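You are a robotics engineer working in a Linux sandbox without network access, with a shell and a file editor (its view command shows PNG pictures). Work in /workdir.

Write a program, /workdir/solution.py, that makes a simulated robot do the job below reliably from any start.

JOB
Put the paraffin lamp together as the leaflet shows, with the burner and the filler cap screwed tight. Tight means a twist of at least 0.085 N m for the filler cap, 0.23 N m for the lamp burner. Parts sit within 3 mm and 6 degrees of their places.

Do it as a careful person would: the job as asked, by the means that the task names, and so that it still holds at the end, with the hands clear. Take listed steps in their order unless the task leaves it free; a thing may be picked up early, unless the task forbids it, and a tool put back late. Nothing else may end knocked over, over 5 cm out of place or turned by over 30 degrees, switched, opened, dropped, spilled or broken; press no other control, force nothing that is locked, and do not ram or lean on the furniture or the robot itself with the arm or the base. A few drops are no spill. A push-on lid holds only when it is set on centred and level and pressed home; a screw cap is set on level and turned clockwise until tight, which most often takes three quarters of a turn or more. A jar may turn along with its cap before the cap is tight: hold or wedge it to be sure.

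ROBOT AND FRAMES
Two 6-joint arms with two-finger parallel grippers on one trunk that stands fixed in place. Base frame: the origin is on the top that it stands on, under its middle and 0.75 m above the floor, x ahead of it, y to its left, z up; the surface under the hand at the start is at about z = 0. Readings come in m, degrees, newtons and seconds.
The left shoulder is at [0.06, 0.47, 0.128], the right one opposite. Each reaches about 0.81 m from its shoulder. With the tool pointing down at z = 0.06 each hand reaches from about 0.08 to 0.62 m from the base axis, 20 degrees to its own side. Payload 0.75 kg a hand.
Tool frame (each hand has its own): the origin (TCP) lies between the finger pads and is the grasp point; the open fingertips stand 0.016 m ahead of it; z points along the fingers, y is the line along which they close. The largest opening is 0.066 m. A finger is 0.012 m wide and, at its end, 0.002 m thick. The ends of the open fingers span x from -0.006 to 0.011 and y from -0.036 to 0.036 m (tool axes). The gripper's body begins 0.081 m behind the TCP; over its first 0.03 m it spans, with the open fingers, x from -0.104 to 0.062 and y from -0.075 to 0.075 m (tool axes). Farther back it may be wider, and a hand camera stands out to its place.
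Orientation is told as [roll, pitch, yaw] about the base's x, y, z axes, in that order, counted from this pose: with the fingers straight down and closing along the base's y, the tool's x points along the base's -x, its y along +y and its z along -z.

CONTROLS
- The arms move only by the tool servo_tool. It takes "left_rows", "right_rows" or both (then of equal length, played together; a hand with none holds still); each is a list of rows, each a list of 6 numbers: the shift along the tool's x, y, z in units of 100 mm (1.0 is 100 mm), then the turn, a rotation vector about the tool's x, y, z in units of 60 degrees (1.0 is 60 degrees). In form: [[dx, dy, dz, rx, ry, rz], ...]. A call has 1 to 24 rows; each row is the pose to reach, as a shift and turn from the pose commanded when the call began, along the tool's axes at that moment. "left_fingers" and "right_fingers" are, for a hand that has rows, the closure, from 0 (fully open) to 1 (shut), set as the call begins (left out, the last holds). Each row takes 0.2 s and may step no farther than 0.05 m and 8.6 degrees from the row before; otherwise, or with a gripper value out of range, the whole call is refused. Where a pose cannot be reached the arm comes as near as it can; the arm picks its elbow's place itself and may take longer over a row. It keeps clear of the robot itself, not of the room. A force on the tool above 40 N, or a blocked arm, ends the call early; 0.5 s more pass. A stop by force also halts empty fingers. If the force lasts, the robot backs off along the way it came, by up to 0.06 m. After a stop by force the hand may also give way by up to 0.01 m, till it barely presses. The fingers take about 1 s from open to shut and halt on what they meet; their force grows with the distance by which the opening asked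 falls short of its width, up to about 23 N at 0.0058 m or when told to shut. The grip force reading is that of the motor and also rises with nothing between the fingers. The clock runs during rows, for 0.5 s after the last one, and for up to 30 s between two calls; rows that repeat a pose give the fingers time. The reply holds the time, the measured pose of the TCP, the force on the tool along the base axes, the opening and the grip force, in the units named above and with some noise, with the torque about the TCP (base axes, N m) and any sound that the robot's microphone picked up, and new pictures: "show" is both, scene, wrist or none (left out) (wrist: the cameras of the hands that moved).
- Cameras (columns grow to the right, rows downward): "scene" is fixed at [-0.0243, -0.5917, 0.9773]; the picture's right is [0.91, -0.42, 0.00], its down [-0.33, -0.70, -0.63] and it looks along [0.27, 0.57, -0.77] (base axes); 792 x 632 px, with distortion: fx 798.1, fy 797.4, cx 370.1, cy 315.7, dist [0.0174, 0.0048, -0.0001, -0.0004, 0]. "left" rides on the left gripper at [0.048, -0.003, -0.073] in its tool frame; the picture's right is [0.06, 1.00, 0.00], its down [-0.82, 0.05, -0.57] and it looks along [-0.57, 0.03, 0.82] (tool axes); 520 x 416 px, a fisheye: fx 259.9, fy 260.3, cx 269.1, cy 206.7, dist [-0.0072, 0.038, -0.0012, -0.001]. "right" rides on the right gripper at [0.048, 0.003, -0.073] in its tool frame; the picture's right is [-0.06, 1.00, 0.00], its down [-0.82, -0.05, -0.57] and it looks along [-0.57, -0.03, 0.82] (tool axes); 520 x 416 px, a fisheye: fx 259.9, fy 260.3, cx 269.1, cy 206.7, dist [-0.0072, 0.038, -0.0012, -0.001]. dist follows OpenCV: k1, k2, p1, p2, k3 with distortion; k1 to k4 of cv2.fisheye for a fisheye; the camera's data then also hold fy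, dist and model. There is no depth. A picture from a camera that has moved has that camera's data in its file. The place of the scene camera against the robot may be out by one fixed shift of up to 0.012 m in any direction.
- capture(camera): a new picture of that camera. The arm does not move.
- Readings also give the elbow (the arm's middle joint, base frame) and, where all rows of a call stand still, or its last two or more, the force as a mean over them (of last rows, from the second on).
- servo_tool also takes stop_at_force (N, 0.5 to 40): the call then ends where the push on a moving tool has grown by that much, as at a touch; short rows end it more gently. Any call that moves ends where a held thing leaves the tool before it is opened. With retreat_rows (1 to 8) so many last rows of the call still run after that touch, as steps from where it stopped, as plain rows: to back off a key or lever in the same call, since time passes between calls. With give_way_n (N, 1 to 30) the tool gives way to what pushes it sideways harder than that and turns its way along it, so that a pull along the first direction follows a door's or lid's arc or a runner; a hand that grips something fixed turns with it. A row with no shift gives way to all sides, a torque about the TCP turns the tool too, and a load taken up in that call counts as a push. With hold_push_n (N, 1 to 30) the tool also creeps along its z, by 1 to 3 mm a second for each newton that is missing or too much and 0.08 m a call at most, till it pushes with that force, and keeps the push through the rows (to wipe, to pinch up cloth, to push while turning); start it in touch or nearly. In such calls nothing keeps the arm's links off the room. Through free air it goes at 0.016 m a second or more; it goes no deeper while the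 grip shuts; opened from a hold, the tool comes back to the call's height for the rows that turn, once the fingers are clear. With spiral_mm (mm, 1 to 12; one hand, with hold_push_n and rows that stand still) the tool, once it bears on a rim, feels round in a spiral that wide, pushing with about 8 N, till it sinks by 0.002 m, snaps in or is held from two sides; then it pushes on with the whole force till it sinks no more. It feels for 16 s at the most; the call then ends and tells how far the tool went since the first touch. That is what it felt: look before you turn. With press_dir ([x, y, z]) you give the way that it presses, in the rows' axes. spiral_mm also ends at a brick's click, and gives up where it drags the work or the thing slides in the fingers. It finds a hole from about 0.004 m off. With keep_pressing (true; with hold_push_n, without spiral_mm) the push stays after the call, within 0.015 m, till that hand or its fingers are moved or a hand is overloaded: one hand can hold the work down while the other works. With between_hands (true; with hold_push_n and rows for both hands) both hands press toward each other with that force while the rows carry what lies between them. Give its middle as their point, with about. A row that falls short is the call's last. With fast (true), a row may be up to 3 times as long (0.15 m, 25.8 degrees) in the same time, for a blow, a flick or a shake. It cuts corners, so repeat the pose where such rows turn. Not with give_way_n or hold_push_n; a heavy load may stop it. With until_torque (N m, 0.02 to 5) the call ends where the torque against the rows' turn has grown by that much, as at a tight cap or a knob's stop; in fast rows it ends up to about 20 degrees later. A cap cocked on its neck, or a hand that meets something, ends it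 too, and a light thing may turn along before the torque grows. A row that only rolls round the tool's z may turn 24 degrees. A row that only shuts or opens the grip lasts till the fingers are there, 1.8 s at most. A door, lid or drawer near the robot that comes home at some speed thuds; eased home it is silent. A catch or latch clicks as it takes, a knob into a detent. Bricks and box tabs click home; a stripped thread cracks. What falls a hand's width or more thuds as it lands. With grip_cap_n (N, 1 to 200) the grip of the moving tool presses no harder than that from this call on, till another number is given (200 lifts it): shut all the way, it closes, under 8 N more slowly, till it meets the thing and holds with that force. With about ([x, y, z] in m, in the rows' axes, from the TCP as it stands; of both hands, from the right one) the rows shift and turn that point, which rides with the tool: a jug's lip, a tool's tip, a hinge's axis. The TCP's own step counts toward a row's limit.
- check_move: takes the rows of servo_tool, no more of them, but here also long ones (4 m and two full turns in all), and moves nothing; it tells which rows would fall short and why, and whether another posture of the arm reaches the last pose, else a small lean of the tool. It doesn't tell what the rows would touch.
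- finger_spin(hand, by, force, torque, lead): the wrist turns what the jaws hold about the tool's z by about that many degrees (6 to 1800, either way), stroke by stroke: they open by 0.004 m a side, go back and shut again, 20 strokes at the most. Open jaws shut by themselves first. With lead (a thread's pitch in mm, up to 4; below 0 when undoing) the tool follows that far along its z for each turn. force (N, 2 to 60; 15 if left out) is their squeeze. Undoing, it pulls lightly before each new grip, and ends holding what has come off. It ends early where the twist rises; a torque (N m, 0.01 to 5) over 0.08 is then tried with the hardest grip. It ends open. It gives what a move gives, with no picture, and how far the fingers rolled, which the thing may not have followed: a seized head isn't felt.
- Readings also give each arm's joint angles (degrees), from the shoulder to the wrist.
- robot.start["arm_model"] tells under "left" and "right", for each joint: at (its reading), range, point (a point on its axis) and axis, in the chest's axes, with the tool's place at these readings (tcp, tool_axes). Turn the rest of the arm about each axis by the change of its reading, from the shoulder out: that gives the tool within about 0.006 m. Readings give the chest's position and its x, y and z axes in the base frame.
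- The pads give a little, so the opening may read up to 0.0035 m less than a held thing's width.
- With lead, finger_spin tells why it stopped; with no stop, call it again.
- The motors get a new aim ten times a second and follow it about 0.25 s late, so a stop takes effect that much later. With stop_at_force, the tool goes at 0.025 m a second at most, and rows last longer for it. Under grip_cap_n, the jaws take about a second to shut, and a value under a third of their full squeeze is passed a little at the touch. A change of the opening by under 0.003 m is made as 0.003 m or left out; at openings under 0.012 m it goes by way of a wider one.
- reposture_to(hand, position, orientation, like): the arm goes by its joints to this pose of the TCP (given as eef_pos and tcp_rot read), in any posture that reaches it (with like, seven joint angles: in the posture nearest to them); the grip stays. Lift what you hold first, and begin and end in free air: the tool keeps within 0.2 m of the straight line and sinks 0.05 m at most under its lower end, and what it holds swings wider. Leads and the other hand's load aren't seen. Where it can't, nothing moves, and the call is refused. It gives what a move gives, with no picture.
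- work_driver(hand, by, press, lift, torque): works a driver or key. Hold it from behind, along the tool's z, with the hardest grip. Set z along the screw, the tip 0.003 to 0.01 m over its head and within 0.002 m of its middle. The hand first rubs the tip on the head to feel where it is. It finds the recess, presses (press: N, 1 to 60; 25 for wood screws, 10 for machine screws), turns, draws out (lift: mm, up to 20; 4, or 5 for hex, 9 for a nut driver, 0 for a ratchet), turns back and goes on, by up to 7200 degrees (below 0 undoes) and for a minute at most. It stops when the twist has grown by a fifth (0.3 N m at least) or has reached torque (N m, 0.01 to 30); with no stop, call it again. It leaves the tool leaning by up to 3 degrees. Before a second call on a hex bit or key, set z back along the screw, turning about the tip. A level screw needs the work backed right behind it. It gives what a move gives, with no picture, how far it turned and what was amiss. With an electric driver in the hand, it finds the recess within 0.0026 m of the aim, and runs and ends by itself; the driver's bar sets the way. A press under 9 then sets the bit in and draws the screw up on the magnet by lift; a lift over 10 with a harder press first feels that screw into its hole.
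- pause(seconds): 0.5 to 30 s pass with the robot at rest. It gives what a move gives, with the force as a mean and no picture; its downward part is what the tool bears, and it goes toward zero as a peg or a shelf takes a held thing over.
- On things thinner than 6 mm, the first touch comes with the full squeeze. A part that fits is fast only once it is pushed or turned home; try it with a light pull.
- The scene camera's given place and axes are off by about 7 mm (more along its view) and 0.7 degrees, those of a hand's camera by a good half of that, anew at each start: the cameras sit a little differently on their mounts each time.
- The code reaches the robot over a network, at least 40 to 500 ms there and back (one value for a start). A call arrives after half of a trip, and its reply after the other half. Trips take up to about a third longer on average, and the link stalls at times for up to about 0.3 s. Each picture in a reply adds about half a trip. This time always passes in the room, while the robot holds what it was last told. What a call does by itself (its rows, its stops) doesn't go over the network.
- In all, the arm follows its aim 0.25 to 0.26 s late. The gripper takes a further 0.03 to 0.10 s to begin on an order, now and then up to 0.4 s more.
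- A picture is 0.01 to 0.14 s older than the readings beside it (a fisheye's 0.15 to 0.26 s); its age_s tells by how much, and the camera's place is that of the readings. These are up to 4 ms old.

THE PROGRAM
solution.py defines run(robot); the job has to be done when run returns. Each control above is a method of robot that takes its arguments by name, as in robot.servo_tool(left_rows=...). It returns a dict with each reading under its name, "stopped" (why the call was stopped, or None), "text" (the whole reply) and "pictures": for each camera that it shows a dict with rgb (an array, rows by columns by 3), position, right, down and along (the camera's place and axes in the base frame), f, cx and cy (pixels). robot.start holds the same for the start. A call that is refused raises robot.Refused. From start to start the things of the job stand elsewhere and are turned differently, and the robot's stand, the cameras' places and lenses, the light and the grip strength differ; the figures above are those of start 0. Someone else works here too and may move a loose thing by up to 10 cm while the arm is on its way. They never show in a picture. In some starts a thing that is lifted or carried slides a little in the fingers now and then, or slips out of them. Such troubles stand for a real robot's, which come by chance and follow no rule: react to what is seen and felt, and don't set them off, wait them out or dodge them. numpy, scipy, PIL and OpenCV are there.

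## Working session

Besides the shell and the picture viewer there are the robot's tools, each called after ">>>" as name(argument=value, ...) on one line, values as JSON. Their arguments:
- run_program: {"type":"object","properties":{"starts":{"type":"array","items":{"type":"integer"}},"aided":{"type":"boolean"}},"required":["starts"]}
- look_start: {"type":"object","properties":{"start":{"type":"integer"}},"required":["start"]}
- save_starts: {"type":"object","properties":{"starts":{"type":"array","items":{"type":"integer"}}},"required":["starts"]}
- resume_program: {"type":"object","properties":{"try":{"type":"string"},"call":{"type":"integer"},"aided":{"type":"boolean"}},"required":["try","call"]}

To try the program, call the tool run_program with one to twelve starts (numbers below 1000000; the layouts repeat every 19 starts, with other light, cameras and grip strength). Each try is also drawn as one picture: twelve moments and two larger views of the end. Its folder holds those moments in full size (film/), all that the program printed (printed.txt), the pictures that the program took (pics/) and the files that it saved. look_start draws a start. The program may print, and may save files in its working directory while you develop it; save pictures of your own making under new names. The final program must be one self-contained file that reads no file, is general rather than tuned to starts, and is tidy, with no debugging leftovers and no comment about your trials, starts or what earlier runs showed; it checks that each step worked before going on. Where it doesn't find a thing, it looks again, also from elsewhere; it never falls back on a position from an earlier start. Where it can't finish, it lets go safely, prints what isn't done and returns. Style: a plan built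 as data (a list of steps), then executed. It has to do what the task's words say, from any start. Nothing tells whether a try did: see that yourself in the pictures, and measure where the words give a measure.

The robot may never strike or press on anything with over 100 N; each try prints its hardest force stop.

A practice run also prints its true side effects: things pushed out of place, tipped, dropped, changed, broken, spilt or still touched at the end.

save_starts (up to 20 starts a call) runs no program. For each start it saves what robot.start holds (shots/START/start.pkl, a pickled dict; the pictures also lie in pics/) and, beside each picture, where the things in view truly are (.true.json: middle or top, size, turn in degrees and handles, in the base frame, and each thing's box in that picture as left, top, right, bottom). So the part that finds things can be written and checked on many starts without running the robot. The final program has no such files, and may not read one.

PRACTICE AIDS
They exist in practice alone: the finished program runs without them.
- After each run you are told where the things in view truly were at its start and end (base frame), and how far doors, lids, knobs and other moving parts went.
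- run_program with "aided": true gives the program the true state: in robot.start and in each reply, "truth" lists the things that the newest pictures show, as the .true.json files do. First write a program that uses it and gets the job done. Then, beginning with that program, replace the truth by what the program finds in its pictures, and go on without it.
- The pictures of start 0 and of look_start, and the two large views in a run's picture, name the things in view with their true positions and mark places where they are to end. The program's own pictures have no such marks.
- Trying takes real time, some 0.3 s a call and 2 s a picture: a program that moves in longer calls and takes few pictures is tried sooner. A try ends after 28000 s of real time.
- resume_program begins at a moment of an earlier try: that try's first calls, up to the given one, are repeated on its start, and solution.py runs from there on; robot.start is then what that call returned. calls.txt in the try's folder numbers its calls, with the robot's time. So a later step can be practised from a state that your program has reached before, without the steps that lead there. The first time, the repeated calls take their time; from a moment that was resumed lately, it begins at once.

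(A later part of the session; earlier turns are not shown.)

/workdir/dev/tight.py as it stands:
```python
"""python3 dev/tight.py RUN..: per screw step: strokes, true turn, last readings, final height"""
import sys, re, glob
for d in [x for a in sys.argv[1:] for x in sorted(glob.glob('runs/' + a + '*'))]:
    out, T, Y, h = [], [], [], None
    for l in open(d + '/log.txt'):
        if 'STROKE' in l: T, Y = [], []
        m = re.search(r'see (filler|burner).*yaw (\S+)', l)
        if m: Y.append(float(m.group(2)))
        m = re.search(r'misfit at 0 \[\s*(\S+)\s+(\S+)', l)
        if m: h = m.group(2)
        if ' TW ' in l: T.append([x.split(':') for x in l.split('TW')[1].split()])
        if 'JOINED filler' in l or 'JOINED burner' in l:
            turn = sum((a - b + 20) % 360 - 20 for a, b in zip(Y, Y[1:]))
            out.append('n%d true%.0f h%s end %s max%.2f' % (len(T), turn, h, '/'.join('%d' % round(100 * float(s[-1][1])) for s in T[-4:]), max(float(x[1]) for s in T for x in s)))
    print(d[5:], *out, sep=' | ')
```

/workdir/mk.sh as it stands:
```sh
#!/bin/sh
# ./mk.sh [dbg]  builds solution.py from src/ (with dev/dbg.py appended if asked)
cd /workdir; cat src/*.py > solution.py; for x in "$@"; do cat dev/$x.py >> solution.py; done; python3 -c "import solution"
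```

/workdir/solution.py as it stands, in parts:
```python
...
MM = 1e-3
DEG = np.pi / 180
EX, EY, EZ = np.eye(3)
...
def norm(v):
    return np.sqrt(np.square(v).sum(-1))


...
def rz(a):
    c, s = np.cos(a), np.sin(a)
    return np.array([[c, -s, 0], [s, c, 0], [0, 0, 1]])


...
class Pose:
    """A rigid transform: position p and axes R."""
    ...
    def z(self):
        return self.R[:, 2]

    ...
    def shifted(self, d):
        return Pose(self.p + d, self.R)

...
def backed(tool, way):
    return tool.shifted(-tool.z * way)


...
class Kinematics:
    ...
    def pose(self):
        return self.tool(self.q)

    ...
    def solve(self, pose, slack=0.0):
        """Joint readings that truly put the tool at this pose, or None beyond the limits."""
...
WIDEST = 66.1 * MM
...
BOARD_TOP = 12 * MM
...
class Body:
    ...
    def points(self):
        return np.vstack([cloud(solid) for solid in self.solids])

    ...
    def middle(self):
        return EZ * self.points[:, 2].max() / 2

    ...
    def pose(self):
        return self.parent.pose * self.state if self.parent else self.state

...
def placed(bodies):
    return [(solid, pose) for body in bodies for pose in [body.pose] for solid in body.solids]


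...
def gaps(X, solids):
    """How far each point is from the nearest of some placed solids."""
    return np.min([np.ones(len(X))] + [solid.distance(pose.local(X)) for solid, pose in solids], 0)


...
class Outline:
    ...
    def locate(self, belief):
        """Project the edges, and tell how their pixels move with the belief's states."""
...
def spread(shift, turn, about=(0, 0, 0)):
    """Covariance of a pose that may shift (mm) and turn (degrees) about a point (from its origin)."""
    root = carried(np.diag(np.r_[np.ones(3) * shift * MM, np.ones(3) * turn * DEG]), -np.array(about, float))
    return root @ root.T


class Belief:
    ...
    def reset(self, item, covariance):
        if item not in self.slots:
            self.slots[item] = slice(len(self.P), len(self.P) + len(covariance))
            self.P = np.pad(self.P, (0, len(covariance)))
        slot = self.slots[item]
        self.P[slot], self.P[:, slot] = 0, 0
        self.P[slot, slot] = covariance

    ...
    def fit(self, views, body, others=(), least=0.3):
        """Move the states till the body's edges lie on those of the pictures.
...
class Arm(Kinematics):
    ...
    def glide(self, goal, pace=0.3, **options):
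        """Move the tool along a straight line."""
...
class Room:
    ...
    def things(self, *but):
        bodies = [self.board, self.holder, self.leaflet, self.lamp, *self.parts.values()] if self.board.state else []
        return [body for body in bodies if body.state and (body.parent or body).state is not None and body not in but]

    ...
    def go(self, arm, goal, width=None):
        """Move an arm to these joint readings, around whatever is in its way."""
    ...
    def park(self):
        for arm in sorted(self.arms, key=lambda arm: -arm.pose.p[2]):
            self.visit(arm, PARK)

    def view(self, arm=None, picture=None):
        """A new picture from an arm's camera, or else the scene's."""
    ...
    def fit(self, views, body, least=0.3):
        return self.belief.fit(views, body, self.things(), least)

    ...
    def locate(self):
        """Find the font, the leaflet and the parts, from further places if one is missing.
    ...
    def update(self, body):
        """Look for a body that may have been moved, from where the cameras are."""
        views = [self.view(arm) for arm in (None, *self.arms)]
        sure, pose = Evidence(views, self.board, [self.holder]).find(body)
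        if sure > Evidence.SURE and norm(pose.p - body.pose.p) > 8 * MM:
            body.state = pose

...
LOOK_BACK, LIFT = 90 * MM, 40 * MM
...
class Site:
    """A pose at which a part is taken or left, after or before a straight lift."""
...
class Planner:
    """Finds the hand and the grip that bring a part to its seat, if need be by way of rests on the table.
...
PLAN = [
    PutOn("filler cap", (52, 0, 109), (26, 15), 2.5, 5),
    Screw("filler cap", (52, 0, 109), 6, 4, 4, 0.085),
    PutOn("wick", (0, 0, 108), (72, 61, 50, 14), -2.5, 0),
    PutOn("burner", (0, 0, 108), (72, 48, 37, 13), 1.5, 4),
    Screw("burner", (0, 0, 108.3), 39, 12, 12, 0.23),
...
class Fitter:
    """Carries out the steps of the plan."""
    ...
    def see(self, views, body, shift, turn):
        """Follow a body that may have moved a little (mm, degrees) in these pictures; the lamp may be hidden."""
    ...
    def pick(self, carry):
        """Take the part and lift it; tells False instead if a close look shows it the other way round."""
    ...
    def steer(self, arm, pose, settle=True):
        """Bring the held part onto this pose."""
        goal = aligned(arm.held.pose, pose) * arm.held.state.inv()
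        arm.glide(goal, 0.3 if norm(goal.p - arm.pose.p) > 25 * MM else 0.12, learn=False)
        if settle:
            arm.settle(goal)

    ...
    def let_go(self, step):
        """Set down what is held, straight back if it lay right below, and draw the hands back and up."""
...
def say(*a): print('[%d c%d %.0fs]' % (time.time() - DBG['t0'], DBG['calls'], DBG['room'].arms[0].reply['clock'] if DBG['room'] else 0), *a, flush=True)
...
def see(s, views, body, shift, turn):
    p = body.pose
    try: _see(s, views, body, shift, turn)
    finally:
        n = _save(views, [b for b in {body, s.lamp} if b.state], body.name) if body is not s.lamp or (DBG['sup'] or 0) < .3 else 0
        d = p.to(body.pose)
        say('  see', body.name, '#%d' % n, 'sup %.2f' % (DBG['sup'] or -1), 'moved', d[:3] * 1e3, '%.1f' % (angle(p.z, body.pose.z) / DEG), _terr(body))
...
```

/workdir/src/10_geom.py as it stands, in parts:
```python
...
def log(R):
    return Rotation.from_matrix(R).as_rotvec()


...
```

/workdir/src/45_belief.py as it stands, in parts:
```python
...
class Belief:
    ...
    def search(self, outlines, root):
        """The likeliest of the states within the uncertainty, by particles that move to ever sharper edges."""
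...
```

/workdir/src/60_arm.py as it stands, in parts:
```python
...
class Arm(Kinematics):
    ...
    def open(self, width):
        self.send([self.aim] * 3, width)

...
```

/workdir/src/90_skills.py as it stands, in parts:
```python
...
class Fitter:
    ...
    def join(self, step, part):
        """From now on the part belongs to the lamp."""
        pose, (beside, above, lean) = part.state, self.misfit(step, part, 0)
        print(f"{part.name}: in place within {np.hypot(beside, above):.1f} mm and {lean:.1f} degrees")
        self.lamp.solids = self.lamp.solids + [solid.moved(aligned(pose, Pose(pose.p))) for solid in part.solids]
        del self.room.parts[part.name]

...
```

>>> run_program(starts=[208,215,217,218,227,220], aided=true)

```text
start 208: the program ran to its end; ended at 2398 s after 1051 calls; force stops 0; side effects: none; picture: runs/042_start208/film.png
truly, at the start (base frame, m): round wick middle [0.415, 0.08, 0.039], turned 14.0 degrees; flame spreader middle [0.15, -0.077, 0.018], turned 70.0 degrees; shade ring middle [0.453, -0.225, 0.026], turned 121.0 degrees; lamp chimney middle [0.26, 0.209, 0.079], turned 179.0 degrees; opal lamp shade middle [0.38, 0.31, 0.052], turned -90.0 degrees; filler cap middle [0.147, 0.229, 0.007], turned -164.0 degrees; lamp burner middle [0.142, 0.067, 0.025], turned 27.0 degrees; lamp font middle [0.29, 0.04, 0.095], turned -90.0 degrees; lamp board middle [0.32, 0.04, 0.012], turned -90.0 degrees; paraffin lamp leaflet middle [0.626, 0.318, 0.133], turned -100.0 degrees
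truly, at the end (base frame, m): shade ring middle [0.288, 0.042, 0.168], turned 178.0 degrees; lamp chimney middle [0.288, 0.043, 0.221], turned 179.0 degrees; opal lamp shade middle [0.289, 0.041, 0.213], turned -158.0 degrees; filler cap middle [0.287, -0.009, 0.128], turned 84.0 degrees; lamp burner middle [0.288, 0.042, 0.145], turned 33.0 degrees; khaki shorts middle [0.341, -0.473, 0.034], its own corners (two of the hem, then the upper outer ends) [[0.351, -0.428, 0.001], [0.222, -0.437, 0.001], [0.223, -0.541, 0.006], [0.371, -0.567, 0.002]], the middle of its top edge [0.265, -0.494, 0.001], 18% lying open
filler cap: INJECTED
burner: the left arm stopped: stopped in row 12 (left hand): the held thing left the tool; the commanded pose is now the measured one
burner: INJECTED
shade ring: INJECTED
shade: INJECTED
The lamp is put together.

[1535 c1051 2398s] END mem 327 cpu 133

start 215: the program ran to its end; ended at 2169 s after 1102 calls; force stops 0; side effects: none; picture: runs/042_start215/film.png
truly, at the start (base frame, m): round wick middle [0.195, 0.222, 0.039], turned -3.0 degrees; flame spreader middle [0.255, -0.086, 0.03], turned -86.0 degrees; shade ring middle [0.418, -0.249, 0.026], turned -20.0 degrees; lamp chimney middle [0.422, 0.167, 0.079], turned 104.0 degrees; opal lamp shade middle [0.302, 0.388, 0.052], turned -89.0 degrees; filler cap middle [0.141, 0.042, 0.007], turned -113.0 degrees; lamp burner middle [0.426, -0.093, 0.037], turned -109.0 degrees; lamp font middle [0.29, 0.04, 0.095], turned -90.0 degrees; lamp board middle [0.32, 0.04, 0.012], turned -90.0 degrees; paraffin lamp leaflet middle [0.617, 0.287, 0.133], turned -98.0 degrees
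truly, at the end (base frame, m): shade ring middle [0.289, 0.042, 0.168], turned 61.0 degrees; lamp chimney middle [0.289, 0.042, 0.221], turned 78.0 degrees; opal lamp shade middle [0.291, 0.041, 0.213], turned 148.0 degrees; filler cap middle [0.287, -0.01, 0.128], turned -95.0 degrees; lamp burner middle [0.287, 0.042, 0.145], turned -77.0 degrees; khaki shorts middle [0.341, -0.473, 0.034], its own corners (two of the hem, then the upper outer ends) [[0.351, -0.428, 0.001], [0.222, -0.437, 0.001], [0.223, -0.541, 0.006], [0.371, -0.567, 0.002]], the middle of its top edge [0.265, -0.494, 0.001], 18% lying open
filler cap: INJECTED
burner: INJECTED
shade ring: INJECTED
shade: INJECTED
The lamp is put together.

[1559 c1102 2169s] END mem 487 cpu 165

start 217: the program ran to its end; ended at 2090 s after 1063 calls; force stops 0; side effects: none; picture: runs/042_start217/film.png
truly, at the start (base frame, m): round wick middle [0.191, 0.243, 0.039], turned 69.0 degrees; flame spreader middle [0.224, -0.27, 0.03], turned -42.0 degrees; shade ring middle [0.466, -0.267, 0.026], turned 142.0 degrees; lamp chimney middle [0.428, 0.112, 0.079], turned -139.0 degrees; opal lamp shade middle [0.353, 0.324, 0.052], turned -95.0 degrees; filler cap middle [0.256, 0.191, 0.019], turned -167.0 degrees; lamp burner middle [0.488, -0.091, 0.032], turned 22.0 degrees; lamp font middle [0.29, 0.04, 0.095], turned -90.0 degrees; lamp board middle [0.32, 0.04, 0.012], turned -90.0 degrees; paraffin lamp leaflet middle [0.627, 0.316, 0.133], turned -80.0 degrees
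truly, at the end (base frame, m): shade ring middle [0.289, 0.039, 0.168], turned -126.0 degrees; lamp chimney middle [0.288, 0.038, 0.221], turned -162.0 degrees; opal lamp shade middle [0.289, 0.037, 0.213], turned -153.0 degrees; filler cap middle [0.287, -0.013, 0.128], turned 126.0 degrees; lamp burner middle [0.289, 0.039, 0.145], turned 58.0 degrees; khaki shorts middle [0.341, -0.474, 0.034], its own corners (two of the hem, then the upper outer ends) [[0.351, -0.428, 0.001], [0.222, -0.437, 0.001], [0.223, -0.541, 0.006], [0.371, -0.567, 0.002]], the middle of its top edge [0.265, -0.494, 0.001], 18% lying open
filler cap: INJECTED
wick: INJECTED
flame spreader: the flame spreader has moved
flame spreader: INJECTED
chimney: INJECTED
The lamp is put together.

[1467 c1063 2090s] END mem 341 cpu 149

start 218: the program ran to its end; ended at 2293 s after 1184 calls; force stops 0; side effects: none; picture: runs/042_start218/film.png
truly, at the start (base frame, m): round wick middle [0.145, 0.191, 0.027], turned 18.0 degrees; flame spreader middle [0.425, -0.309, 0.03], turned -114.0 degrees; shade ring middle [0.448, -0.174, 0.026], turned 48.0 degrees; lamp chimney middle [0.234, 0.293, 0.079], turned -37.0 degrees; opal lamp shade middle [0.39, 0.246, 0.052], turned -80.0 degrees; filler cap middle [0.4, 0.08, 0.019], turned 113.0 degrees; lamp burner middle [0.242, -0.297, 0.037], turned -2.0 degrees; lamp font middle [0.29, 0.04, 0.095], turned -90.0 degrees; lamp board middle [0.32, 0.04, 0.012], turned -90.0 degrees; paraffin lamp leaflet middle [0.602, 0.307, 0.133], turned -85.0 degrees
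truly, at the end (base frame, m): shade ring middle [0.29, 0.042, 0.168], turned 105.0 degrees; lamp chimney middle [0.289, 0.042, 0.221], turned -53.0 degrees; opal lamp shade middle [0.29, 0.04, 0.213], turned -139.0 degrees; filler cap middle [0.289, -0.01, 0.128], turned 68.0 degrees; lamp burner middle [0.289, 0.041, 0.145], turned 26.0 degrees; khaki shorts middle [0.341, -0.473, 0.034], its own corners (two of the hem, then the upper outer ends) [[0.351, -0.428, 0.001], [0.222, -0.437, 0.001], [0.223, -0.541, 0.006], [0.371, -0.567, 0.002]], the middle of its top edge [0.265, -0.494, 0.001], 18% lying open; paraffin lamp leaflet middle [0.602, 0.307, 0.133], turned -85.0 degrees
filler cap: INJECTED
burner: INJECTED
flame spreader: the flame spreader has moved
shade ring: INJECTED
shade: INJECTED
The lamp is put together.

[1581 c1184 2293s] END mem 335 cpu 154

start 227: the program ran to its end; ended at 2162 s after 1049 calls; force stops 0; side effects: none; picture: runs/042_start227/film.png
truly, at the start (base frame, m): round wick middle [0.415, 0.08, 0.039], turned 14.0 degrees; flame spreader middle [0.15, -0.077, 0.018], turned 70.0 degrees; shade ring middle [0.453, -0.225, 0.026], turned 121.0 degrees; lamp chimney middle [0.26, 0.209, 0.079], turned 179.0 degrees; opal lamp shade middle [0.38, 0.31, 0.052], turned -90.0 degrees; filler cap middle [0.147, 0.229, 0.007], turned -164.0 degrees; lamp burner middle [0.142, 0.067, 0.025], turned 27.0 degrees; lamp font middle [0.29, 0.04, 0.095], turned -90.0 degrees; lamp board middle [0.32, 0.04, 0.012], turned -90.0 degrees; paraffin lamp leaflet middle [0.626, 0.318, 0.133], turned -100.0 degrees
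truly, at the end (base frame, m): shade ring middle [0.288, 0.041, 0.168], turned -165.0 degrees; lamp chimney middle [0.288, 0.041, 0.221], turned 155.0 degrees; opal lamp shade middle [0.289, 0.041, 0.213], turned -86.0 degrees; filler cap middle [0.287, -0.011, 0.128], turned 100.0 degrees; khaki shorts middle [0.341, -0.473, 0.034], its own corners (two of the hem, then the upper outer ends) [[0.351, -0.428, 0.001], [0.222, -0.437, 0.001], [0.223, -0.541, 0.006], [0.371, -0.567, 0.002]], the middle of its top edge [0.265, -0.494, 0.001], 18% lying open
filler cap: INJECTED
wick: INJECTED
flame spreader: INJECTED
chimney: INJECTED
The lamp is put together.

[1521 c1049 2162s] END mem 483 cpu 158

start 220: the program ran to its end; ended at 2020 s after 1017 calls; force stops 0; side effects: none; picture: runs/042_start220/film.png
truly, at the start (base frame, m): round wick middle [0.227, 0.393, 0.039], turned -29.0 degrees; flame spreader middle [0.286, -0.272, 0.03], turned 39.0 degrees; shade ring middle [0.412, -0.267, 0.026], turned 76.0 degrees; lamp chimney middle [0.388, 0.225, 0.079], turned -165.0 degrees; opal lamp shade middle [0.261, 0.267, 0.052], turned -77.0 degrees; filler cap middle [0.186, 0.136, 0.019], turned 24.0 degrees; lamp burner middle [0.177, -0.132, 0.037], turned -112.0 degrees; lamp font middle [0.29, 0.04, 0.095], turned -90.0 degrees; khaki shorts middle [0.341, -0.474, 0.034], its own corners (two of the hem, then the upper outer ends) [[0.351, -0.428, 0.001], [0.222, -0.437, 0.001], [0.223, -0.541, 0.006], [0.371, -0.567, 0.002]], the middle of its top edge [0.265, -0.494, 0.001], 18% lying open; lamp board middle [0.32, 0.04, 0.012], turned -90.0 degrees; paraffin lamp leaflet middle [0.591, 0.298, 0.133], turned -90.0 degrees
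truly, at the end (base frame, m): shade ring middle [0.287, 0.04, 0.168], turned 148.0 degrees; lamp chimney middle [0.287, 0.039, 0.221], turned 169.0 degrees; opal lamp shade middle [0.287, 0.039, 0.213], turned -52.0 degrees; filler cap middle [0.285, -0.013, 0.128], turned 52.0 degrees; lamp burner middle [0.286, 0.04, 0.145], turned -106.0 degrees; khaki shorts middle [0.341, -0.474, 0.034], its own corners (two of the hem, then the upper outer ends) [[0.351, -0.428, 0.001], [0.222, -0.437, 0.001], [0.223, -0.541, 0.006], [0.371, -0.567, 0.002]], the middle of its top edge [0.265, -0.494, 0.001], 18% lying open; paraffin lamp leaflet middle [0.591, 0.298, 0.133], turned -90.0 degrees
filler cap: INJECTED
burner: INJECTED
shade ring: INJECTED
shade: INJECTED
The lamp is put together.

[1457 c1017 2020s] END mem 498 cpu 159
```

```bash
cd /workdir && grep -h "tight at" runs/042_*/log.txt | cut -c1-60 | paste - - ; grep -h "in place within" runs/04[2]_*/log.txt | awk -F'within' '{split($2,a," "); n=$1; if(a[1]>m[n])m[n]=a[1]; if(a[4]>d[n])d[n]=a[4]} END{for(k in m)print k,m[k],d[k]}'; python3 dev/tight.py 042; grep -n -B6 -A16 "left the tool" runs/042_start208/log.txt | cut -c1-170 | head -40
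```

```text
filler cap: tight at 0.14 N m after 727 degrees	burner: tight at 0.38 N m after 744 degrees
filler cap: tight at 0.14 N m after 730 degrees	burner: tight at 0.38 N m after 724 degrees
filler cap: tight at 0.23 N m after 750 degrees	burner: tight at 0.41 N m after 744 degrees
filler cap: tight at 0.14 N m after 750 degrees	burner: tight at 0.87 N m after 751 degrees
filler cap: tight at 0.16 N m after 730 degrees	burner: tight at 0.38 N m after 751 degrees
filler cap: tight at 0.18 N m after 780 degrees	burner: tight at 0.30 N m after 724 degrees
shade: in place  1.8 0.9
wick: in place  1.0 1.7
chimney: in place  1.3 0.9
flame spreader: in place  1.5 1.3
filler cap: in place  0.6 0.8
shade ring: in place  1.1 0.8
burner: in place  0.8 1.4
042_start208 | n10 true718 h0.6 end 3/15/16/19 max0.19 | n5 true727 h0. end 11/38/42/46 max0.46
042_start215 | n12 true735 h0.5 end 6/19/20/18 max0.20 | n5 true717 h0.2 end 6/45/45/46 max0.46
042_start217 | n11 true735 h0.4 end 10/19/23/28 max0.28 | n5 true735 h0.2 end 10/47/42/49 max0.49
042_start218 | n11 true734 h0.4 end 9/20/16/18 max0.20 | n5 true735 h0.1 end 3/45/62/95 max0.95
042_start220 | n10 true720 h0.4 end 7/19/19/20 max0.20 | n5 true732 h0.2 end 9/37/46/46 max0.46
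042_start227 | n12 true738 h0.2 end 17/18/30/23 max0.30 | n5 true715 h0. end 4/47/38/38 max0.47
219-[576 c403 875s] plan burner
220-[577 c403 875s] CARRY burner left grip z 43 beta 11 cost 0.0+0.0 to seat q [ 79.3  11.4 110.5  -0.2  45.7  -9.8] [61.9 17.3 76.7  1.2 73.5 -8.5]
221-[581 c406 888s]   see burner #43 sup 0.57 moved [-1.  -1.2  0.1] 2.5 terr [-1.3  0.1 -0.7] tilt 2/0 yaw 27.0
222-[584 c408 893s]   see burner #44 sup 0.46 moved [-0.7  0.5  0.2] 0.7 terr [-1.9  0.4 -0.5] tilt 1/0 yaw 27.0
223-[585 c409 896s]   settled [-0.5 -0.  -0.4] 0.4
224-[586 c410 899s]   shut left 57.6 20.4
225:[588 c411 899s] STOPPED servo_tool stopped in row 12 (left hand): the held thing left the tool; the commanded pose is now the measured one
226:burner: the left arm stopped: stopped in row 12 (left hand): the held thing left the tool; the commanded pose is now the measured one
227-[588 c412 904s] LET GO
228-[589 c414 906s]   misfit at 0 [150.7 -83.1   1.2] [ -29.3 -147.8]
229-[630 c438 984s] LOCATED board [318.7  39.2   0.1] [9.2 8.7 9.  9.  9.  8.7 9.1 8.1 7.2 9.2 9.2 8.8 8.8 9.3 8.5 8.5 8.7 8.6] mem 323
230-     leaflet [621.2 321.3 134.5] terr [-3.4  4.1  1.5] tilt 2/0 yaw -100.0
231-     font [287.3  40.1  95.3] terr [-0.4 -0.1  0.3] tilt 0/0 yaw -90.0
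232-     burner [126.8  63.1  24.9] terr [-0.9  0.8 -0.1] tilt 0/0 yaw 34.0
233-     flame spreader [148.  -78.2  18. ] terr [-0.7 -0.5 -0. ] tilt 0/0 yaw 70.0
234-     shade ring [ 452.4 -227.2   26.2] terr [ 0.7 -1.4  0.2] tilt 1/0 yaw 121.0
235-     chimney [258.6 208.4  80.1] terr [-0.1  0.2  1.1] tilt 0/0 yaw 179.0
236-     shade [379.1 309.7  52.3] terr [0.5 0.5 0.3] tilt 0/0 yaw -90.0
237-[633 c439 984s] plan burner
238-[633 c439 984s] CARRY burner left grip z 43 beta 11 cost 0.1+0.1 to seat q [ 83.5  11.8 109.8  -7.   46.8  29.2] [64.5 17.7 76.  -5.7 74.6 28.7]
239-[638 c443 1004s]   see burner #46 sup 0.57 moved [-0.8 -0.4 -0. ] 0.5 terr [-1.9  0.6 -0.1] tilt 1/0 yaw 34.0
240-[641 c445 1010s]   see burner #47 sup 0.51 moved [ 0.4 -0.1 -0.1] 0.3 terr [-1.5  0.6 -0.1] tilt 1/0 yaw 34.0
241-[642 c447 1015s]   settled [0.4 0.1 0. ] 0.3
242-[644 c448 1017s]   shut left 57.6 18.0
```

```bash
cd /workdir && for r in 042_start218 041_start206 039_start64 042_start220; do echo $r; awk '/JOINED wick/{f=1} /JOINED burner/{f=0} f' runs/$r/log.txt | grep "TW\|shut\|see font" | tail -9 | sed 's/^\[[^]]*\]//; s/terr.*tilt//' | awk '{if($1=="TW"&&NF>7){printf "TW ..."; for(i=NF-5;i<=NF;i++)printf " %s",$i; print ""} else print}' | cut -c1-120; done; grep -h "TEXT" runs/04[12]_*/log.txt | sed 's/^\[[^]]*\]//' | sort | uniq -c | sort -rn | head | cut -c1-200
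```

```text
042_start218
   shut left 56.9 19.9
TW ... 20:0.07:-4.1 20:0.08:-4.2 20:0.20:-4.3 7:0.28:-4.3 7:0.35:-4.3 7:0.45:-4.3
   see font #0 sup 0.56 moved [-0.3  0.4  0. ] 0.0  0/0 yaw -90.0
   shut left 57.6 19.8
   TW 5:0.62:-2.7
   see font #0 sup 0.56 moved [-0.1 -0.   0. ] 0.0  0/0 yaw -90.0
   shut left 57.6 19.6
   TW 5:0.95:-4.0
   see font #0 sup 0.57 moved [ 0.1  0.  -0. ] 0.0  0/0 yaw -91.0
041_start206
   shut left 57.7 19.2
TW ... 20:0.10:-5.1 20:0.06:-5.2 20:0.08:-5.3 20:0.26:-5.4 7:0.33:-5.4 7:0.46:-5.4
   see font #0 sup 0.57 moved [-0.3  0.4  0. ] 0.0  0/0 yaw -91.0
   shut left 57.5 19.5
   TW 5:0.48:-3.4
   see font #0 sup 0.55 moved [-0.1  0.   0. ] 0.0  0/0 yaw -91.0
   shut left 57.0 18.9
   TW 5:0.76:-3.9
   see font #0 sup 0.56 moved [-0.1  0.   0. ] 0.0  0/0 yaw -91.0
039_start64
   shut left 56.9 18.9
TW ... 20:0.13:-5.0 20:0.10:-5.1 20:0.16:-5.2 7:0.28:-5.2 7:0.35:-5.1 7:0.44:-5.1
   see font #0 sup 0.60 moved [-0.3  0.2 -0. ] 0.0  0/0 yaw -90.0
   shut left 57.5 19.5
   TW 5:0.47:-4.4
   see font #0 sup 0.60 moved [ 0.2 -0.2 -0. ] 0.0  0/0 yaw -90.0
   shut left 56.9 19.7
   TW 5:0.81:-3.8
   see font #0 sup 0.60 moved [0.1 0.2 0. ] 0.0  0/0 yaw -91.0
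042_start220
   shut left 57.6 21.0
TW ... 20:0.10:-6.1 20:0.12:-6.3 20:0.04:-6.4 20:0.08:-6.6 20:0.21:-6.8 7:0.37:-6.8
   see font #0 sup 0.55 moved [0.1 0.5 0. ] 0.0  0/0 yaw -92.0
   shut left 57.6 20.6
   TW 5:0.02:-3.7 7:0.46:-4.2
   see font #0 sup 0.56 moved [-0.  0. -0.] 0.0  0/0 yaw -92.0
   shut left 57.6 21.5
   TW 5:0.27:-3.6 7:0.46:-3.6
   see font #0 sup 0.55 moved [-0.1  0.1  0. ] 0.0  0/0 yaw -93.0
```

```bash
cd /workdir && cat > dev/capend.py <<'E'
import sys,re,glob
for d in [x for a in sys.argv[1:] for x in sorted(glob.glob('runs/'+a+'*'))]:
    T=[];Y=[];F=[]; G=0
    for l in open(d+'/log.txt'):
        if 'STROKE' in l: T,Y,F=[],[],[]
        m=re.search(r'see filler.*yaw (\S+)',l)
        if m: Y.append(float(m.group(1)))
        m=re.search(r'see font.*yaw (\S+)',l)
        if m: F.append(float(m.group(1)))
        m=re.search(r'shut \S+ \S+ (\S+)',l)
        if m: G=float(m.group(1))
        if ' TW ' in l: T.append([x.split(':') for x in l.split('TW')[1].split()])
        if 'JOINED filler' in l: break
    import numpy as np
    med=np.median([float(x[1]) for s in T for x in s])
    dy=[(a-b+20)%360-20 for a,b in zip(Y,Y[1:])]
    print(d[5:].replace('start',''),'G%.0f med%.2f'%(G,med),' | '.join(' '.join('%s:%d'%(x[0],round(100*float(x[1]))) for x in s[-4:])+' (%d)'%y for s,y in zip(T[-3:],dy[-3:])))
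E
python3 dev/capend.py 041 042 039
```

```text
041_206 G33 med0.05 20:4 20:10 7:13 3:15 (90) | 5:13 7:17 (11) | 5:11 7:17 (2)
041_208 G31 med0.05 20:28 (15) | 5:22 (0) | 5:14 7:7 7:32 (0)
041_209 G33 med0.04 20:7 20:4 20:4 20:19 (79) | 5:17 (4) | 5:31 (4)
041_210 G33 med0.05 20:4 20:2 20:8 20:19 (80) | 5:23 (4) | 5:39 (2)
041_211 G26 med0.04 20:7 20:-1 20:9 20:20 (79) | 5:16 (2) | 5:24 (2)
041_212 G24 med0.04 20:17 (18) | 5:10 7:8 7:16 (1) | 5:17 (0)
041_213 G33 med0.05 20:18 (19) | 5:32 (1) | 5:30 (0)
041_214 G24 med0.05 5:7 7:-1 (0) | 5:12 7:12 7:22 (0) | 5:10 7:12 7:11 7:22 (0)
041_216 G24 med0.04 5:5 7:5 7:12 7:22 (1) | 5:7 7:8 7:26 (0) | 5:13 7:9 7:22 (0)
042_208 G31 med0.05 20:4 20:7 20:14 7:15 (85) | 5:16 (4) | 5:19 (4)
042_215 G27 med0.04 20:6 20:3 20:14 7:19 (68) | 5:20 (3) | 5:18 (1)
042_217 G32 med0.05 20:19 (19) | 5:23 (2) | 5:28 (0)
042_218 G29 med0.04 20:20 (18) | 5:16 (3) | 5:18 (0)
042_220 G21 med0.04 20:4 20:14 7:12 3:19 (89) | 5:19 (5) | 5:20 (2)
042_227 G32 med0.05 5:15 7:13 7:18 (5) | 5:12 7:10 7:14 7:30 (2) | 5:23 (0)
039_112 G24 med0.05 20:8 20:0 20:12 7:16 (86) | 5:17 (5) | 5:19 (3)
039_131 G34 med0.04 20:4 20:6 20:6 10:16 (90) | 5:20 (4) | 5:23 (5)
039_60 G20 med0.05 5:2 7:14 (0) | 5:7 7:19 (0) | 5:7 7:20 (0)
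039_64 G33 med0.03 20:3 20:1 20:10 7:20 (86) | 5:17 (5) | 5:14 (3)
039_67 G20 med0.04 20:3 20:6 20:9 10:17 (90) | 5:16 (4) | 5:17 (3)
039_80 G32 med0.04 20:5 20:5 20:4 20:19 (79) | 5:17 (5) | 5:16 (4)
039_99 G31 med0.04 20:5 20:5 20:5 10:15 (90) | 5:14 7:14 7:32 (15) | 5:21 (0)
```

```bash
cd /workdir && cp solution.py old/sol_042_dbg.py && cat > dev/drop.py <<'E'

# prelude: tip some parts over the board's edge, then start the real program afresh
def scramble(robot):
    f = Fitter(robot); room = f.room
    f.let_go(PLAN[0]); room.locate()
    rng = np.random.default_rng(int(abs(robot.start['pictures']['scene']['position'][0]) * 1e5))
    names = ['filler cap', 'flame spreader'] + list(rng.choice(['wick', 'burner', 'chimney', 'shade ring', 'shade'], 2, replace=False, p=[.27, .25, .24, .12, .12]))
    for name in names:
        part = room.parts[name]
        if not part.state or part.pose.z[2] < .8: continue
        room.park()
        planner = Planner(room, part); start = Site(planner, part.pose)
        r = {'filler cap': 12.4, 'flame spreader': 5, 'wick': 15, 'burner': 25, 'chimney': 25, 'shade ring': 30, 'shade': 25}[name] * MM
        big = norm(part.points[:, :2]).max()
        for _ in range(60):
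            side, d = rng.choice([-1, -1, 1]), rng.uniform(2 * MM, r + 5 * MM)
            p = room.board.pose([side * (.144 + d), rng.uniform(-.33, .33), BOARD_TOP])
            probe = p + np.array([[side * k * part.middle[2], 0, z] for k in (0, 1, 2) for z in (0, .04)])
            if gaps(probe, placed(room.things(room.board, part)) + room.fixtures).min() < big + .025: continue
            site = Site(planner, Pose(p))
            site.turns = [Pose(R=rz(t * DEG)) for t in (-15, 0, 15, 165, 180, 195)]
            cost, carry = planner.carry(start, site)
            if cost < np.inf: break
        else: continue
        say('DROP', name, side, d * 1e3, p * 1e3)
        try:
            if not f.pick(carry): continue
            arm = carry.arm
            room.go(arm, arm.solve(carry.leaving.shifted(EZ * LIFT)))
            for h in (8 * MM, 1.5 * MM):
                v = room.view(arm); room.fit([v], room.board)
                with suppress(Trouble): f.see([v], part, .5, 1)
                f.steer(arm, site.pose.shifted(EZ * h))
            arm.open(WIDEST if name != 'shade ring' else 25 * MM); arm.open(arm.opening)
            part.state, part.parent, arm.held = part.pose, None, None
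            f.belief.reset(part, spread(3, 3))
            arm.glide(backed(arm.pose, 60 * MM), .5)
            part.state = None
        except f.mishaps as t:
            say('scramble trouble', t); f.let_go(PLAN[0]); room.locate()
    room.park()
_main = _run
def _run(robot):
    scramble(robot)
    r = robot.pause(seconds=3)
    start = dict(robot.start); start.update({k: v for k, v in r.items() if k != 'pictures'})
    start['pictures'] = {c: robot.capture(camera=c)['pictures'][c] for c in ('scene', 'left', 'right')}
    robot.start = start
    say('FRESH START')
    _main(robot)
E
./mk.sh dbg drop
```

```text
(no output)
```

>>> run_program(starts=[228,229,234,236,237,239,242,243], aided=true)

```text
start 228: the program ran to its end; ended at 2242 s after 913 calls; force stops 0; side effects: none; picture: runs/043_start228/film.png
truly, at the start (base frame, m): round wick middle [0.223, 0.332, 0.039], turned 4.0 degrees; flame spreader middle [0.381, -0.257, 0.03], turned 115.0 degrees; shade ring middle [0.426, -0.089, 0.026], turned 64.0 degrees; lamp chimney middle [0.145, 0.314, 0.067], turned -162.0 degrees; opal lamp shade middle [0.38, 0.36, 0.052], turned -90.0 degrees; filler cap middle [0.224, 0.424, 0.019], turned 106.0 degrees; lamp burner middle [0.252, -0.054, 0.037], turned -79.0 degrees; khaki shorts middle [0.341, -0.424, 0.034], its own corners (two of the hem, then the upper outer ends) [[0.351, -0.378, 0.001], [0.222, -0.387, 0.001], [0.223, -0.491, 0.006], [0.371, -0.517, 0.002]], the middle of its top edge [0.265, -0.444, 0.001], 18% lying open; lamp font middle [0.29, 0.09, 0.095], turned -90.0 degrees; lamp board middle [0.32, 0.09, 0.012], turned -90.0 degrees; paraffin lamp leaflet middle [0.621, 0.318, 0.133], turned -87.0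 degrees
truly, at the end (base frame, m): shade ring middle [0.289, 0.092, 0.168], turned 111.0 degrees; lamp chimney middle [0.29, 0.091, 0.221], turned -165.0 degrees; opal lamp shade middle [0.289, 0.091, 0.213], turned -120.0 degrees; filler cap middle [0.289, 0.04, 0.128], turned -6.0 degrees; lamp burner middle [0.29, 0.093, 0.145], turned 177.0 degrees; khaki shorts middle [0.341, -0.424, 0.034], its own corners (two of the hem, then the upper outer ends) [[0.351, -0.378, 0.001], [0.222, -0.387, 0.001], [0.223, -0.491, 0.006], [0.371, -0.517, 0.002]], the middle of its top edge [0.265, -0.444, 0.001], 18% lying open
truly, parts that move: spinner crank turns from 0 (shut) to 360 (open) degrees: 0 at the start, 0 to 0 on the way, 0 at the end; spinner lid turns from 0 (shut) to 100 (open) degrees: -0 at the start, -0 to -0 on the way, -0 at the end
The lamp is put together.

[1544 c913 2242s] END mem 359 cpu 156

start 229: the program ran to its end; ended at 1926 s after 915 calls; force stops 0; side effects: none; picture: runs/043_start229/film.png
truly, at the start (base frame, m): round wick middle [0.146, -0.045, 0.027], turned -167.0 degrees; flame spreader middle [0.48, -0.053, 0.018], turned 56.0 degrees; shade ring middle [0.465, -0.179, 0.026], turned 178.0 degrees; lamp chimney middle [0.432, 0.154, 0.079], turned -156.0 degrees; opal lamp shade middle [0.348, 0.399, 0.052], turned 161.0 degrees; filler cap middle [0.254, 0.237, 0.019], turned 165.0 degrees; lamp burner middle [0.313, -0.266, 0.037], turned -163.0 degrees; lamp font middle [0.29, 0.04, 0.095], turned -90.0 degrees; lamp board middle [0.32, 0.04, 0.012], turned -90.0 degrees; paraffin lamp leaflet middle [0.612, 0.324, 0.133], turned -89.0 degrees
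truly, at the end (base frame, m): shade ring middle [0.289, 0.041, 0.168], turned -114.0 degrees; lamp chimney middle [0.289, 0.041, 0.221], turned 167.0 degrees; opal lamp shade middle [0.289, 0.041, 0.213], turned 106.0 degrees; filler cap middle [0.288, -0.011, 0.128], turned -43.0 degrees; lamp burner middle [0.289, 0.042, 0.145], turned -159.0 degrees; khaki shorts middle [0.341, -0.474, 0.034], its own corners (two of the hem, then the upper outer ends) [[0.351, -0.428, 0.001], [0.222, -0.437, 0.001], [0.223, -0.541, 0.006], [0.371, -0.567, 0.002]], the middle of its top edge [0.265, -0.494, 0.001], 18% lying open; paraffin lamp leaflet middle [0.612, 0.324, 0.133], turned -89.0 degrees
chimney: the right arm stopped: out of reach
The lamp is put together.

[1364 c915 1926s] END mem 356 cpu 143

start 234: the program ran to its end; ended at 2114 s after 953 calls; force stops 0; side effects: none; picture: runs/043_start234/film.png
truly, at the start (base frame, m): round wick middle [0.195, 0.222, 0.039], turned -4.0 degrees; flame spreader middle [0.255, -0.086, 0.03], turned -86.0 degrees; shade ring middle [0.418, -0.249, 0.026], turned -20.0 degrees; lamp chimney middle [0.422, 0.167, 0.079], turned 104.0 degrees; opal lamp shade middle [0.302, 0.388, 0.052], turned -89.0 degrees; filler cap middle [0.141, 0.042, 0.007], turned -113.0 degrees; lamp burner middle [0.426, -0.093, 0.037], turned -109.0 degrees; lamp font middle [0.29, 0.04, 0.095], turned -90.0 degrees; lamp board middle [0.32, 0.04, 0.012], turned -90.0 degrees; paraffin lamp leaflet middle [0.617, 0.286, 0.133], turned -98.0 degrees
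truly, at the end (base frame, m): shade ring middle [0.29, 0.041, 0.168], turned 159.0 degrees; lamp chimney middle [0.29, 0.041, 0.221], turned 80.0 degrees; opal lamp shade middle [0.29, 0.039, 0.213], turned -139.0 degrees; filler cap middle [0.289, -0.01, 0.128], turned -146.0 degrees; lamp burner middle [0.29, 0.041, 0.145], turned 74.0 degrees; khaki shorts middle [0.341, -0.474, 0.034], its own corners (two of the hem, then the upper outer ends) [[0.351, -0.428, 0.001], [0.222, -0.437, 0.001], [0.223, -0.541, 0.006], [0.371, -0.567, 0.002]], the middle of its top edge [0.265, -0.494, 0.001], 18% lying open
The lamp is put together.

[1507 c953 2113s] END mem 504 cpu 164

start 236: the program ran to its end; ended at 2610 s after 1132 calls; force stops 0; side effects: none; picture: runs/043_start236/film.png
truly, at the start (base frame, m): round wick middle [0.191, 0.243, 0.039], turned 69.0 degrees; flame spreader middle [0.224, -0.27, 0.03], turned -42.0 degrees; shade ring middle [0.466, -0.267, 0.026], turned 142.0 degrees; lamp chimney middle [0.428, 0.112, 0.079], turned -139.0 degrees; opal lamp shade middle [0.353, 0.324, 0.052], turned -95.0 degrees; filler cap middle [0.256, 0.191, 0.019], turned -167.0 degrees; lamp burner middle [0.488, -0.09, 0.032], turned 22.0 degrees; lamp font middle [0.29, 0.04, 0.095], turned -90.0 degrees; lamp board middle [0.32, 0.04, 0.012], turned -90.0 degrees; paraffin lamp leaflet middle [0.627, 0.317, 0.133], turned -80.0 degrees
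truly, at the end (base frame, m): round wick middle [0.289, 0.041, 0.147], turned 63.0 degrees; flame spreader middle [0.289, 0.042, 0.175], turned -81.0 degrees; shade ring middle [0.289, 0.041, 0.168], turned -145.0 degrees; lamp chimney middle [0.277, 0.058, 0.238], turned -125.0 degrees; opal lamp shade middle [0.353, 0.324, 0.052], turned -95.0 degrees; filler cap middle [0.289, -0.01, 0.128], turned 92.0 degrees; lamp burner middle [0.289, 0.042, 0.145], turned -151.0 degrees; khaki shorts middle [0.341, -0.473, 0.034], its own corners (two of the hem, then the upper outer ends) [[0.351, -0.428, 0.001], [0.222, -0.437, 0.001], [0.223, -0.541, 0.006], [0.371, -0.567, 0.002]], the middle of its top edge [0.265, -0.494, 0.001], 18% lying open
filler cap: the left arm can't go straight on
burner: the left arm stopped: stopped in row 12 (left hand): the held thing left the tool; the commanded pose is now the measured one
chimney: the chimney doesn't go in
chimney: the chimney isn't where it should be
chimney: the right arm stopped: stopped in row 7 (right hand): the held thing left the tool; the commanded pose is now the measured one
chimney: the chimney is not in sight
Not done: put on the chimney
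Not done: put on the shade

[1855 c1132 2610s] END mem 526 cpu 311

start 237: the program ran to its end; ended at 1744 s after 850 calls; force stops 0; side effects: none; picture: runs/043_start237/film.png
truly, at the start (base frame, m): round wick middle [0.145, 0.191, 0.027], turned 18.0 degrees; flame spreader middle [0.425, -0.309, 0.03], turned -114.0 degrees; shade ring middle [0.448, -0.174, 0.026], turned 48.0 degrees; lamp chimney middle [0.234, 0.293, 0.079], turned -37.0 degrees; opal lamp shade middle [0.39, 0.246, 0.052], turned -80.0 degrees; filler cap middle [0.4, 0.08, 0.019], turned 113.0 degrees; lamp burner middle [0.242, -0.297, 0.037], turned -2.0 degrees; lamp font middle [0.29, 0.04, 0.095], turned -90.0 degrees; lamp board middle [0.32, 0.04, 0.012], turned -90.0 degrees; khaki shorts middle [0.341, -0.473, 0.034], its own corners (two of the hem, then the upper outer ends) [[0.351, -0.428, 0.001], [0.222, -0.437, 0.001], [0.223, -0.541, 0.006], [0.371, -0.567, 0.002]], the middle of its top edge [0.265, -0.494, 0.001], 18% lying open; paraffin lamp leaflet middle [0.602, 0.307, 0.133], turned -85.0 degrees
truly, at the end (base frame, m): shade ring middle [0.289, 0.041, 0.168], turned 104.0 degrees; lamp chimney middle [0.289, 0.042, 0.221], turned 149.0 degrees; opal lamp shade middle [0.29, 0.041, 0.213], turned -81.0 degrees; filler cap middle [0.289, -0.01, 0.128], turned 152.0 degrees; lamp burner middle [0.289, 0.041, 0.145], turned 17.0 degrees; khaki shorts middle [0.341, -0.473, 0.034], its own corners (two of the hem, then the upper outer ends) [[0.351, -0.428, 0.001], [0.222, -0.437, 0.001], [0.223, -0.541, 0.006], [0.371, -0.567, 0.002]], the middle of its top edge [0.265, -0.494, 0.001], 18% lying open; paraffin lamp leaflet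 middle [0.602, 0.307, 0.133], turned -85.0 degrees
The lamp is put together.

[1206 c850 1744s] END mem 359 cpu 119

start 239: the program ran to its end; ended at 1986 s after 813 calls; force stops 0; side effects: none; picture: runs/043_start239/film.png
truly, at the start (base frame, m): round wick middle [0.227, 0.393, 0.039], turned -29.0 degrees; flame spreader middle [0.286, -0.272, 0.03], turned 39.0 degrees; shade ring middle [0.412, -0.267, 0.026], turned 77.0 degrees; lamp chimney middle [0.388, 0.225, 0.079], turned -165.0 degrees; opal lamp shade middle [0.261, 0.267, 0.052], turned -77.0 degrees; filler cap middle [0.186, 0.136, 0.019], turned 24.0 degrees; lamp burner middle [0.177, -0.132, 0.037], turned -111.0 degrees; lamp font middle [0.29, 0.04, 0.095], turned -90.0 degrees; lamp board middle [0.32, 0.04, 0.012], turned -90.0 degrees; paraffin lamp leaflet middle [0.591, 0.298, 0.133], turned -90.0 degrees
truly, at the end (base frame, m): round wick middle [0.289, 0.042, 0.147], turned 158.0 degrees; flame spreader middle [0.08, 0.043, 0.012], turned 89.0 degrees; shade ring middle [0.412, -0.267, 0.026], turned 77.0 degrees; lamp chimney middle [0.388, 0.225, 0.079], turned -165.0 degrees; opal lamp shade middle [0.261, 0.267, 0.052], turned -77.0 degrees; filler cap middle [0.289, -0.01, 0.128], turned 101.0 degrees; lamp burner middle [0.29, 0.042, 0.145], turned 67.0 degrees; khaki shorts middle [0.341, -0.473, 0.034], its own corners (two of the hem, then the upper outer ends) [[0.351, -0.428, 0.001], [0.222, -0.437, 0.001], [0.223, -0.541, 0.006], [0.371, -0.567, 0.002]], the middle of its top edge [0.265, -0.494, 0.001], 18% lying open
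flame spreader: the flame spreader is not in sight
flame spreader: the flame spreader is not in sight
flame spreader: the flame spreader is not in sight
flame spreader: the flame spreader is not in sight
Not done: put on the flame spreader
Not done: put on the shade ring
Not done: put on the chimney
Not done: put on the shade

[1464 c813 1986s] END mem 531 cpu 321

start 242: the program ran to its end; ended at 1872 s after 970 calls; force stops 0; side effects: none; picture: runs/043_start242/film.png
truly, at the start (base frame, m): round wick middle [0.191, 0.381, 0.039], turned 119.0 degrees; flame spreader middle [0.416, -0.264, 0.03], turned 15.0 degrees; shade ring middle [0.411, -0.101, 0.026], turned 134.0 degrees; lamp chimney middle [0.24, 0.274, 0.079], turned 36.0 degrees; opal lamp shade middle [0.38, 0.36, 0.052], turned -90.0 degrees; filler cap middle [0.177, 0.055, 0.019], turned 174.0 degrees; lamp burner middle [0.227, -0.07, 0.037], turned 29.0 degrees; lamp font middle [0.29, 0.09, 0.095], turned -90.0 degrees; khaki shorts middle [0.341, -0.424, 0.034], its own corners (two of the hem, then the upper outer ends) [[0.351, -0.378, 0.001], [0.222, -0.387, 0.001], [0.223, -0.491, 0.006], [0.371, -0.517, 0.002]], the middle of its top edge [0.265, -0.444, 0.001], 18% lying open; lamp board middle [0.32, 0.09, 0.012], turned -90.0 degrees; paraffin lamp leaflet middle [0.614, 0.371, 0.133], turned -85.0 degrees
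truly, at the end (base frame, m): shade ring middle [0.289, 0.091, 0.168], turned -175.0 degrees; lamp chimney middle [0.289, 0.09, 0.221], turned 18.0 degrees; opal lamp shade middle [0.29, 0.09, 0.213], turned -136.0 degrees; filler cap middle [0.289, 0.039, 0.128], turned 125.0 degrees; lamp burner middle [0.29, 0.09, 0.145], turned 14.0 degrees; khaki shorts middle [0.341, -0.424, 0.034], its own corners (two of the hem, then the upper outer ends) [[0.351, -0.378, 0.001], [0.222, -0.387, 0.001], [0.223, -0.491, 0.006], [0.371, -0.517, 0.002]], the middle of its top edge [0.265, -0.444, 0.001], 18% lying open; paraffin lamp leaflet middle [0.614, 0.371, 0.133], turned -85.0 degrees
The lamp is put together.

[1404 c970 1872s] END mem 366 cpu 184

start 243: the program ran to its end; ended at 2134 s after 903 calls; force stops 0; side effects: none; picture: runs/043_start243/film.png
truly, at the start (base frame, m): round wick middle [0.333, -0.059, 0.039], turned 60.0 degrees; flame spreader middle [0.187, -0.028, 0.03], turned 55.0 degrees; shade ring middle [0.459, -0.086, 0.026], turned -87.0 degrees; lamp chimney middle [0.385, 0.225, 0.079], turned -90.0 degrees; opal lamp shade middle [0.377, 0.454, 0.052], turned -43.0 degrees; filler cap middle [0.246, 0.388, 0.019], turned 113.0 degrees; lamp burner middle [0.154, 0.223, 0.032], turned -163.0 degrees; khaki shorts middle [0.341, -0.424, 0.034], its own corners (two of the hem, then the upper outer ends) [[0.351, -0.378, 0.001], [0.222, -0.387, 0.001], [0.223, -0.491, 0.006], [0.371, -0.517, 0.002]], the middle of its top edge [0.265, -0.444, 0.001], 18% lying open; lamp font middle [0.29, 0.09, 0.095], turned -90.0 degrees; lamp board middle [0.32, 0.09, 0.012], turned -90.0 degrees; paraffin lamp leaflet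 middle [0.608, 0.35, 0.133], turned -83.0 degrees
truly, at the end (base frame, m): shade ring middle [0.289, 0.091, 0.168], turned -19.0 degrees; lamp chimney middle [0.289, 0.092, 0.221], turned -113.0 degrees; opal lamp shade middle [0.288, 0.091, 0.213], turned -100.0 degrees; filler cap middle [0.288, 0.04, 0.128], turned 89.0 degrees; lamp burner middle [0.289, 0.093, 0.145], turned 171.0 degrees; khaki shorts middle [0.341, -0.424, 0.034], its own corners (two of the hem, then the upper outer ends) [[0.351, -0.378, 0.001], [0.222, -0.387, 0.001], [0.223, -0.491, 0.006], [0.371, -0.517, 0.002]], the middle of its top edge [0.265, -0.444, 0.001], 18% lying open; paraffin lamp leaflet middle [0.608, 0.35, 0.133], turned -83.0 degrees
filler cap: something is in the left hand's way
The lamp is put together.

[1550 c903 2134s] END mem 366 cpu 227
```

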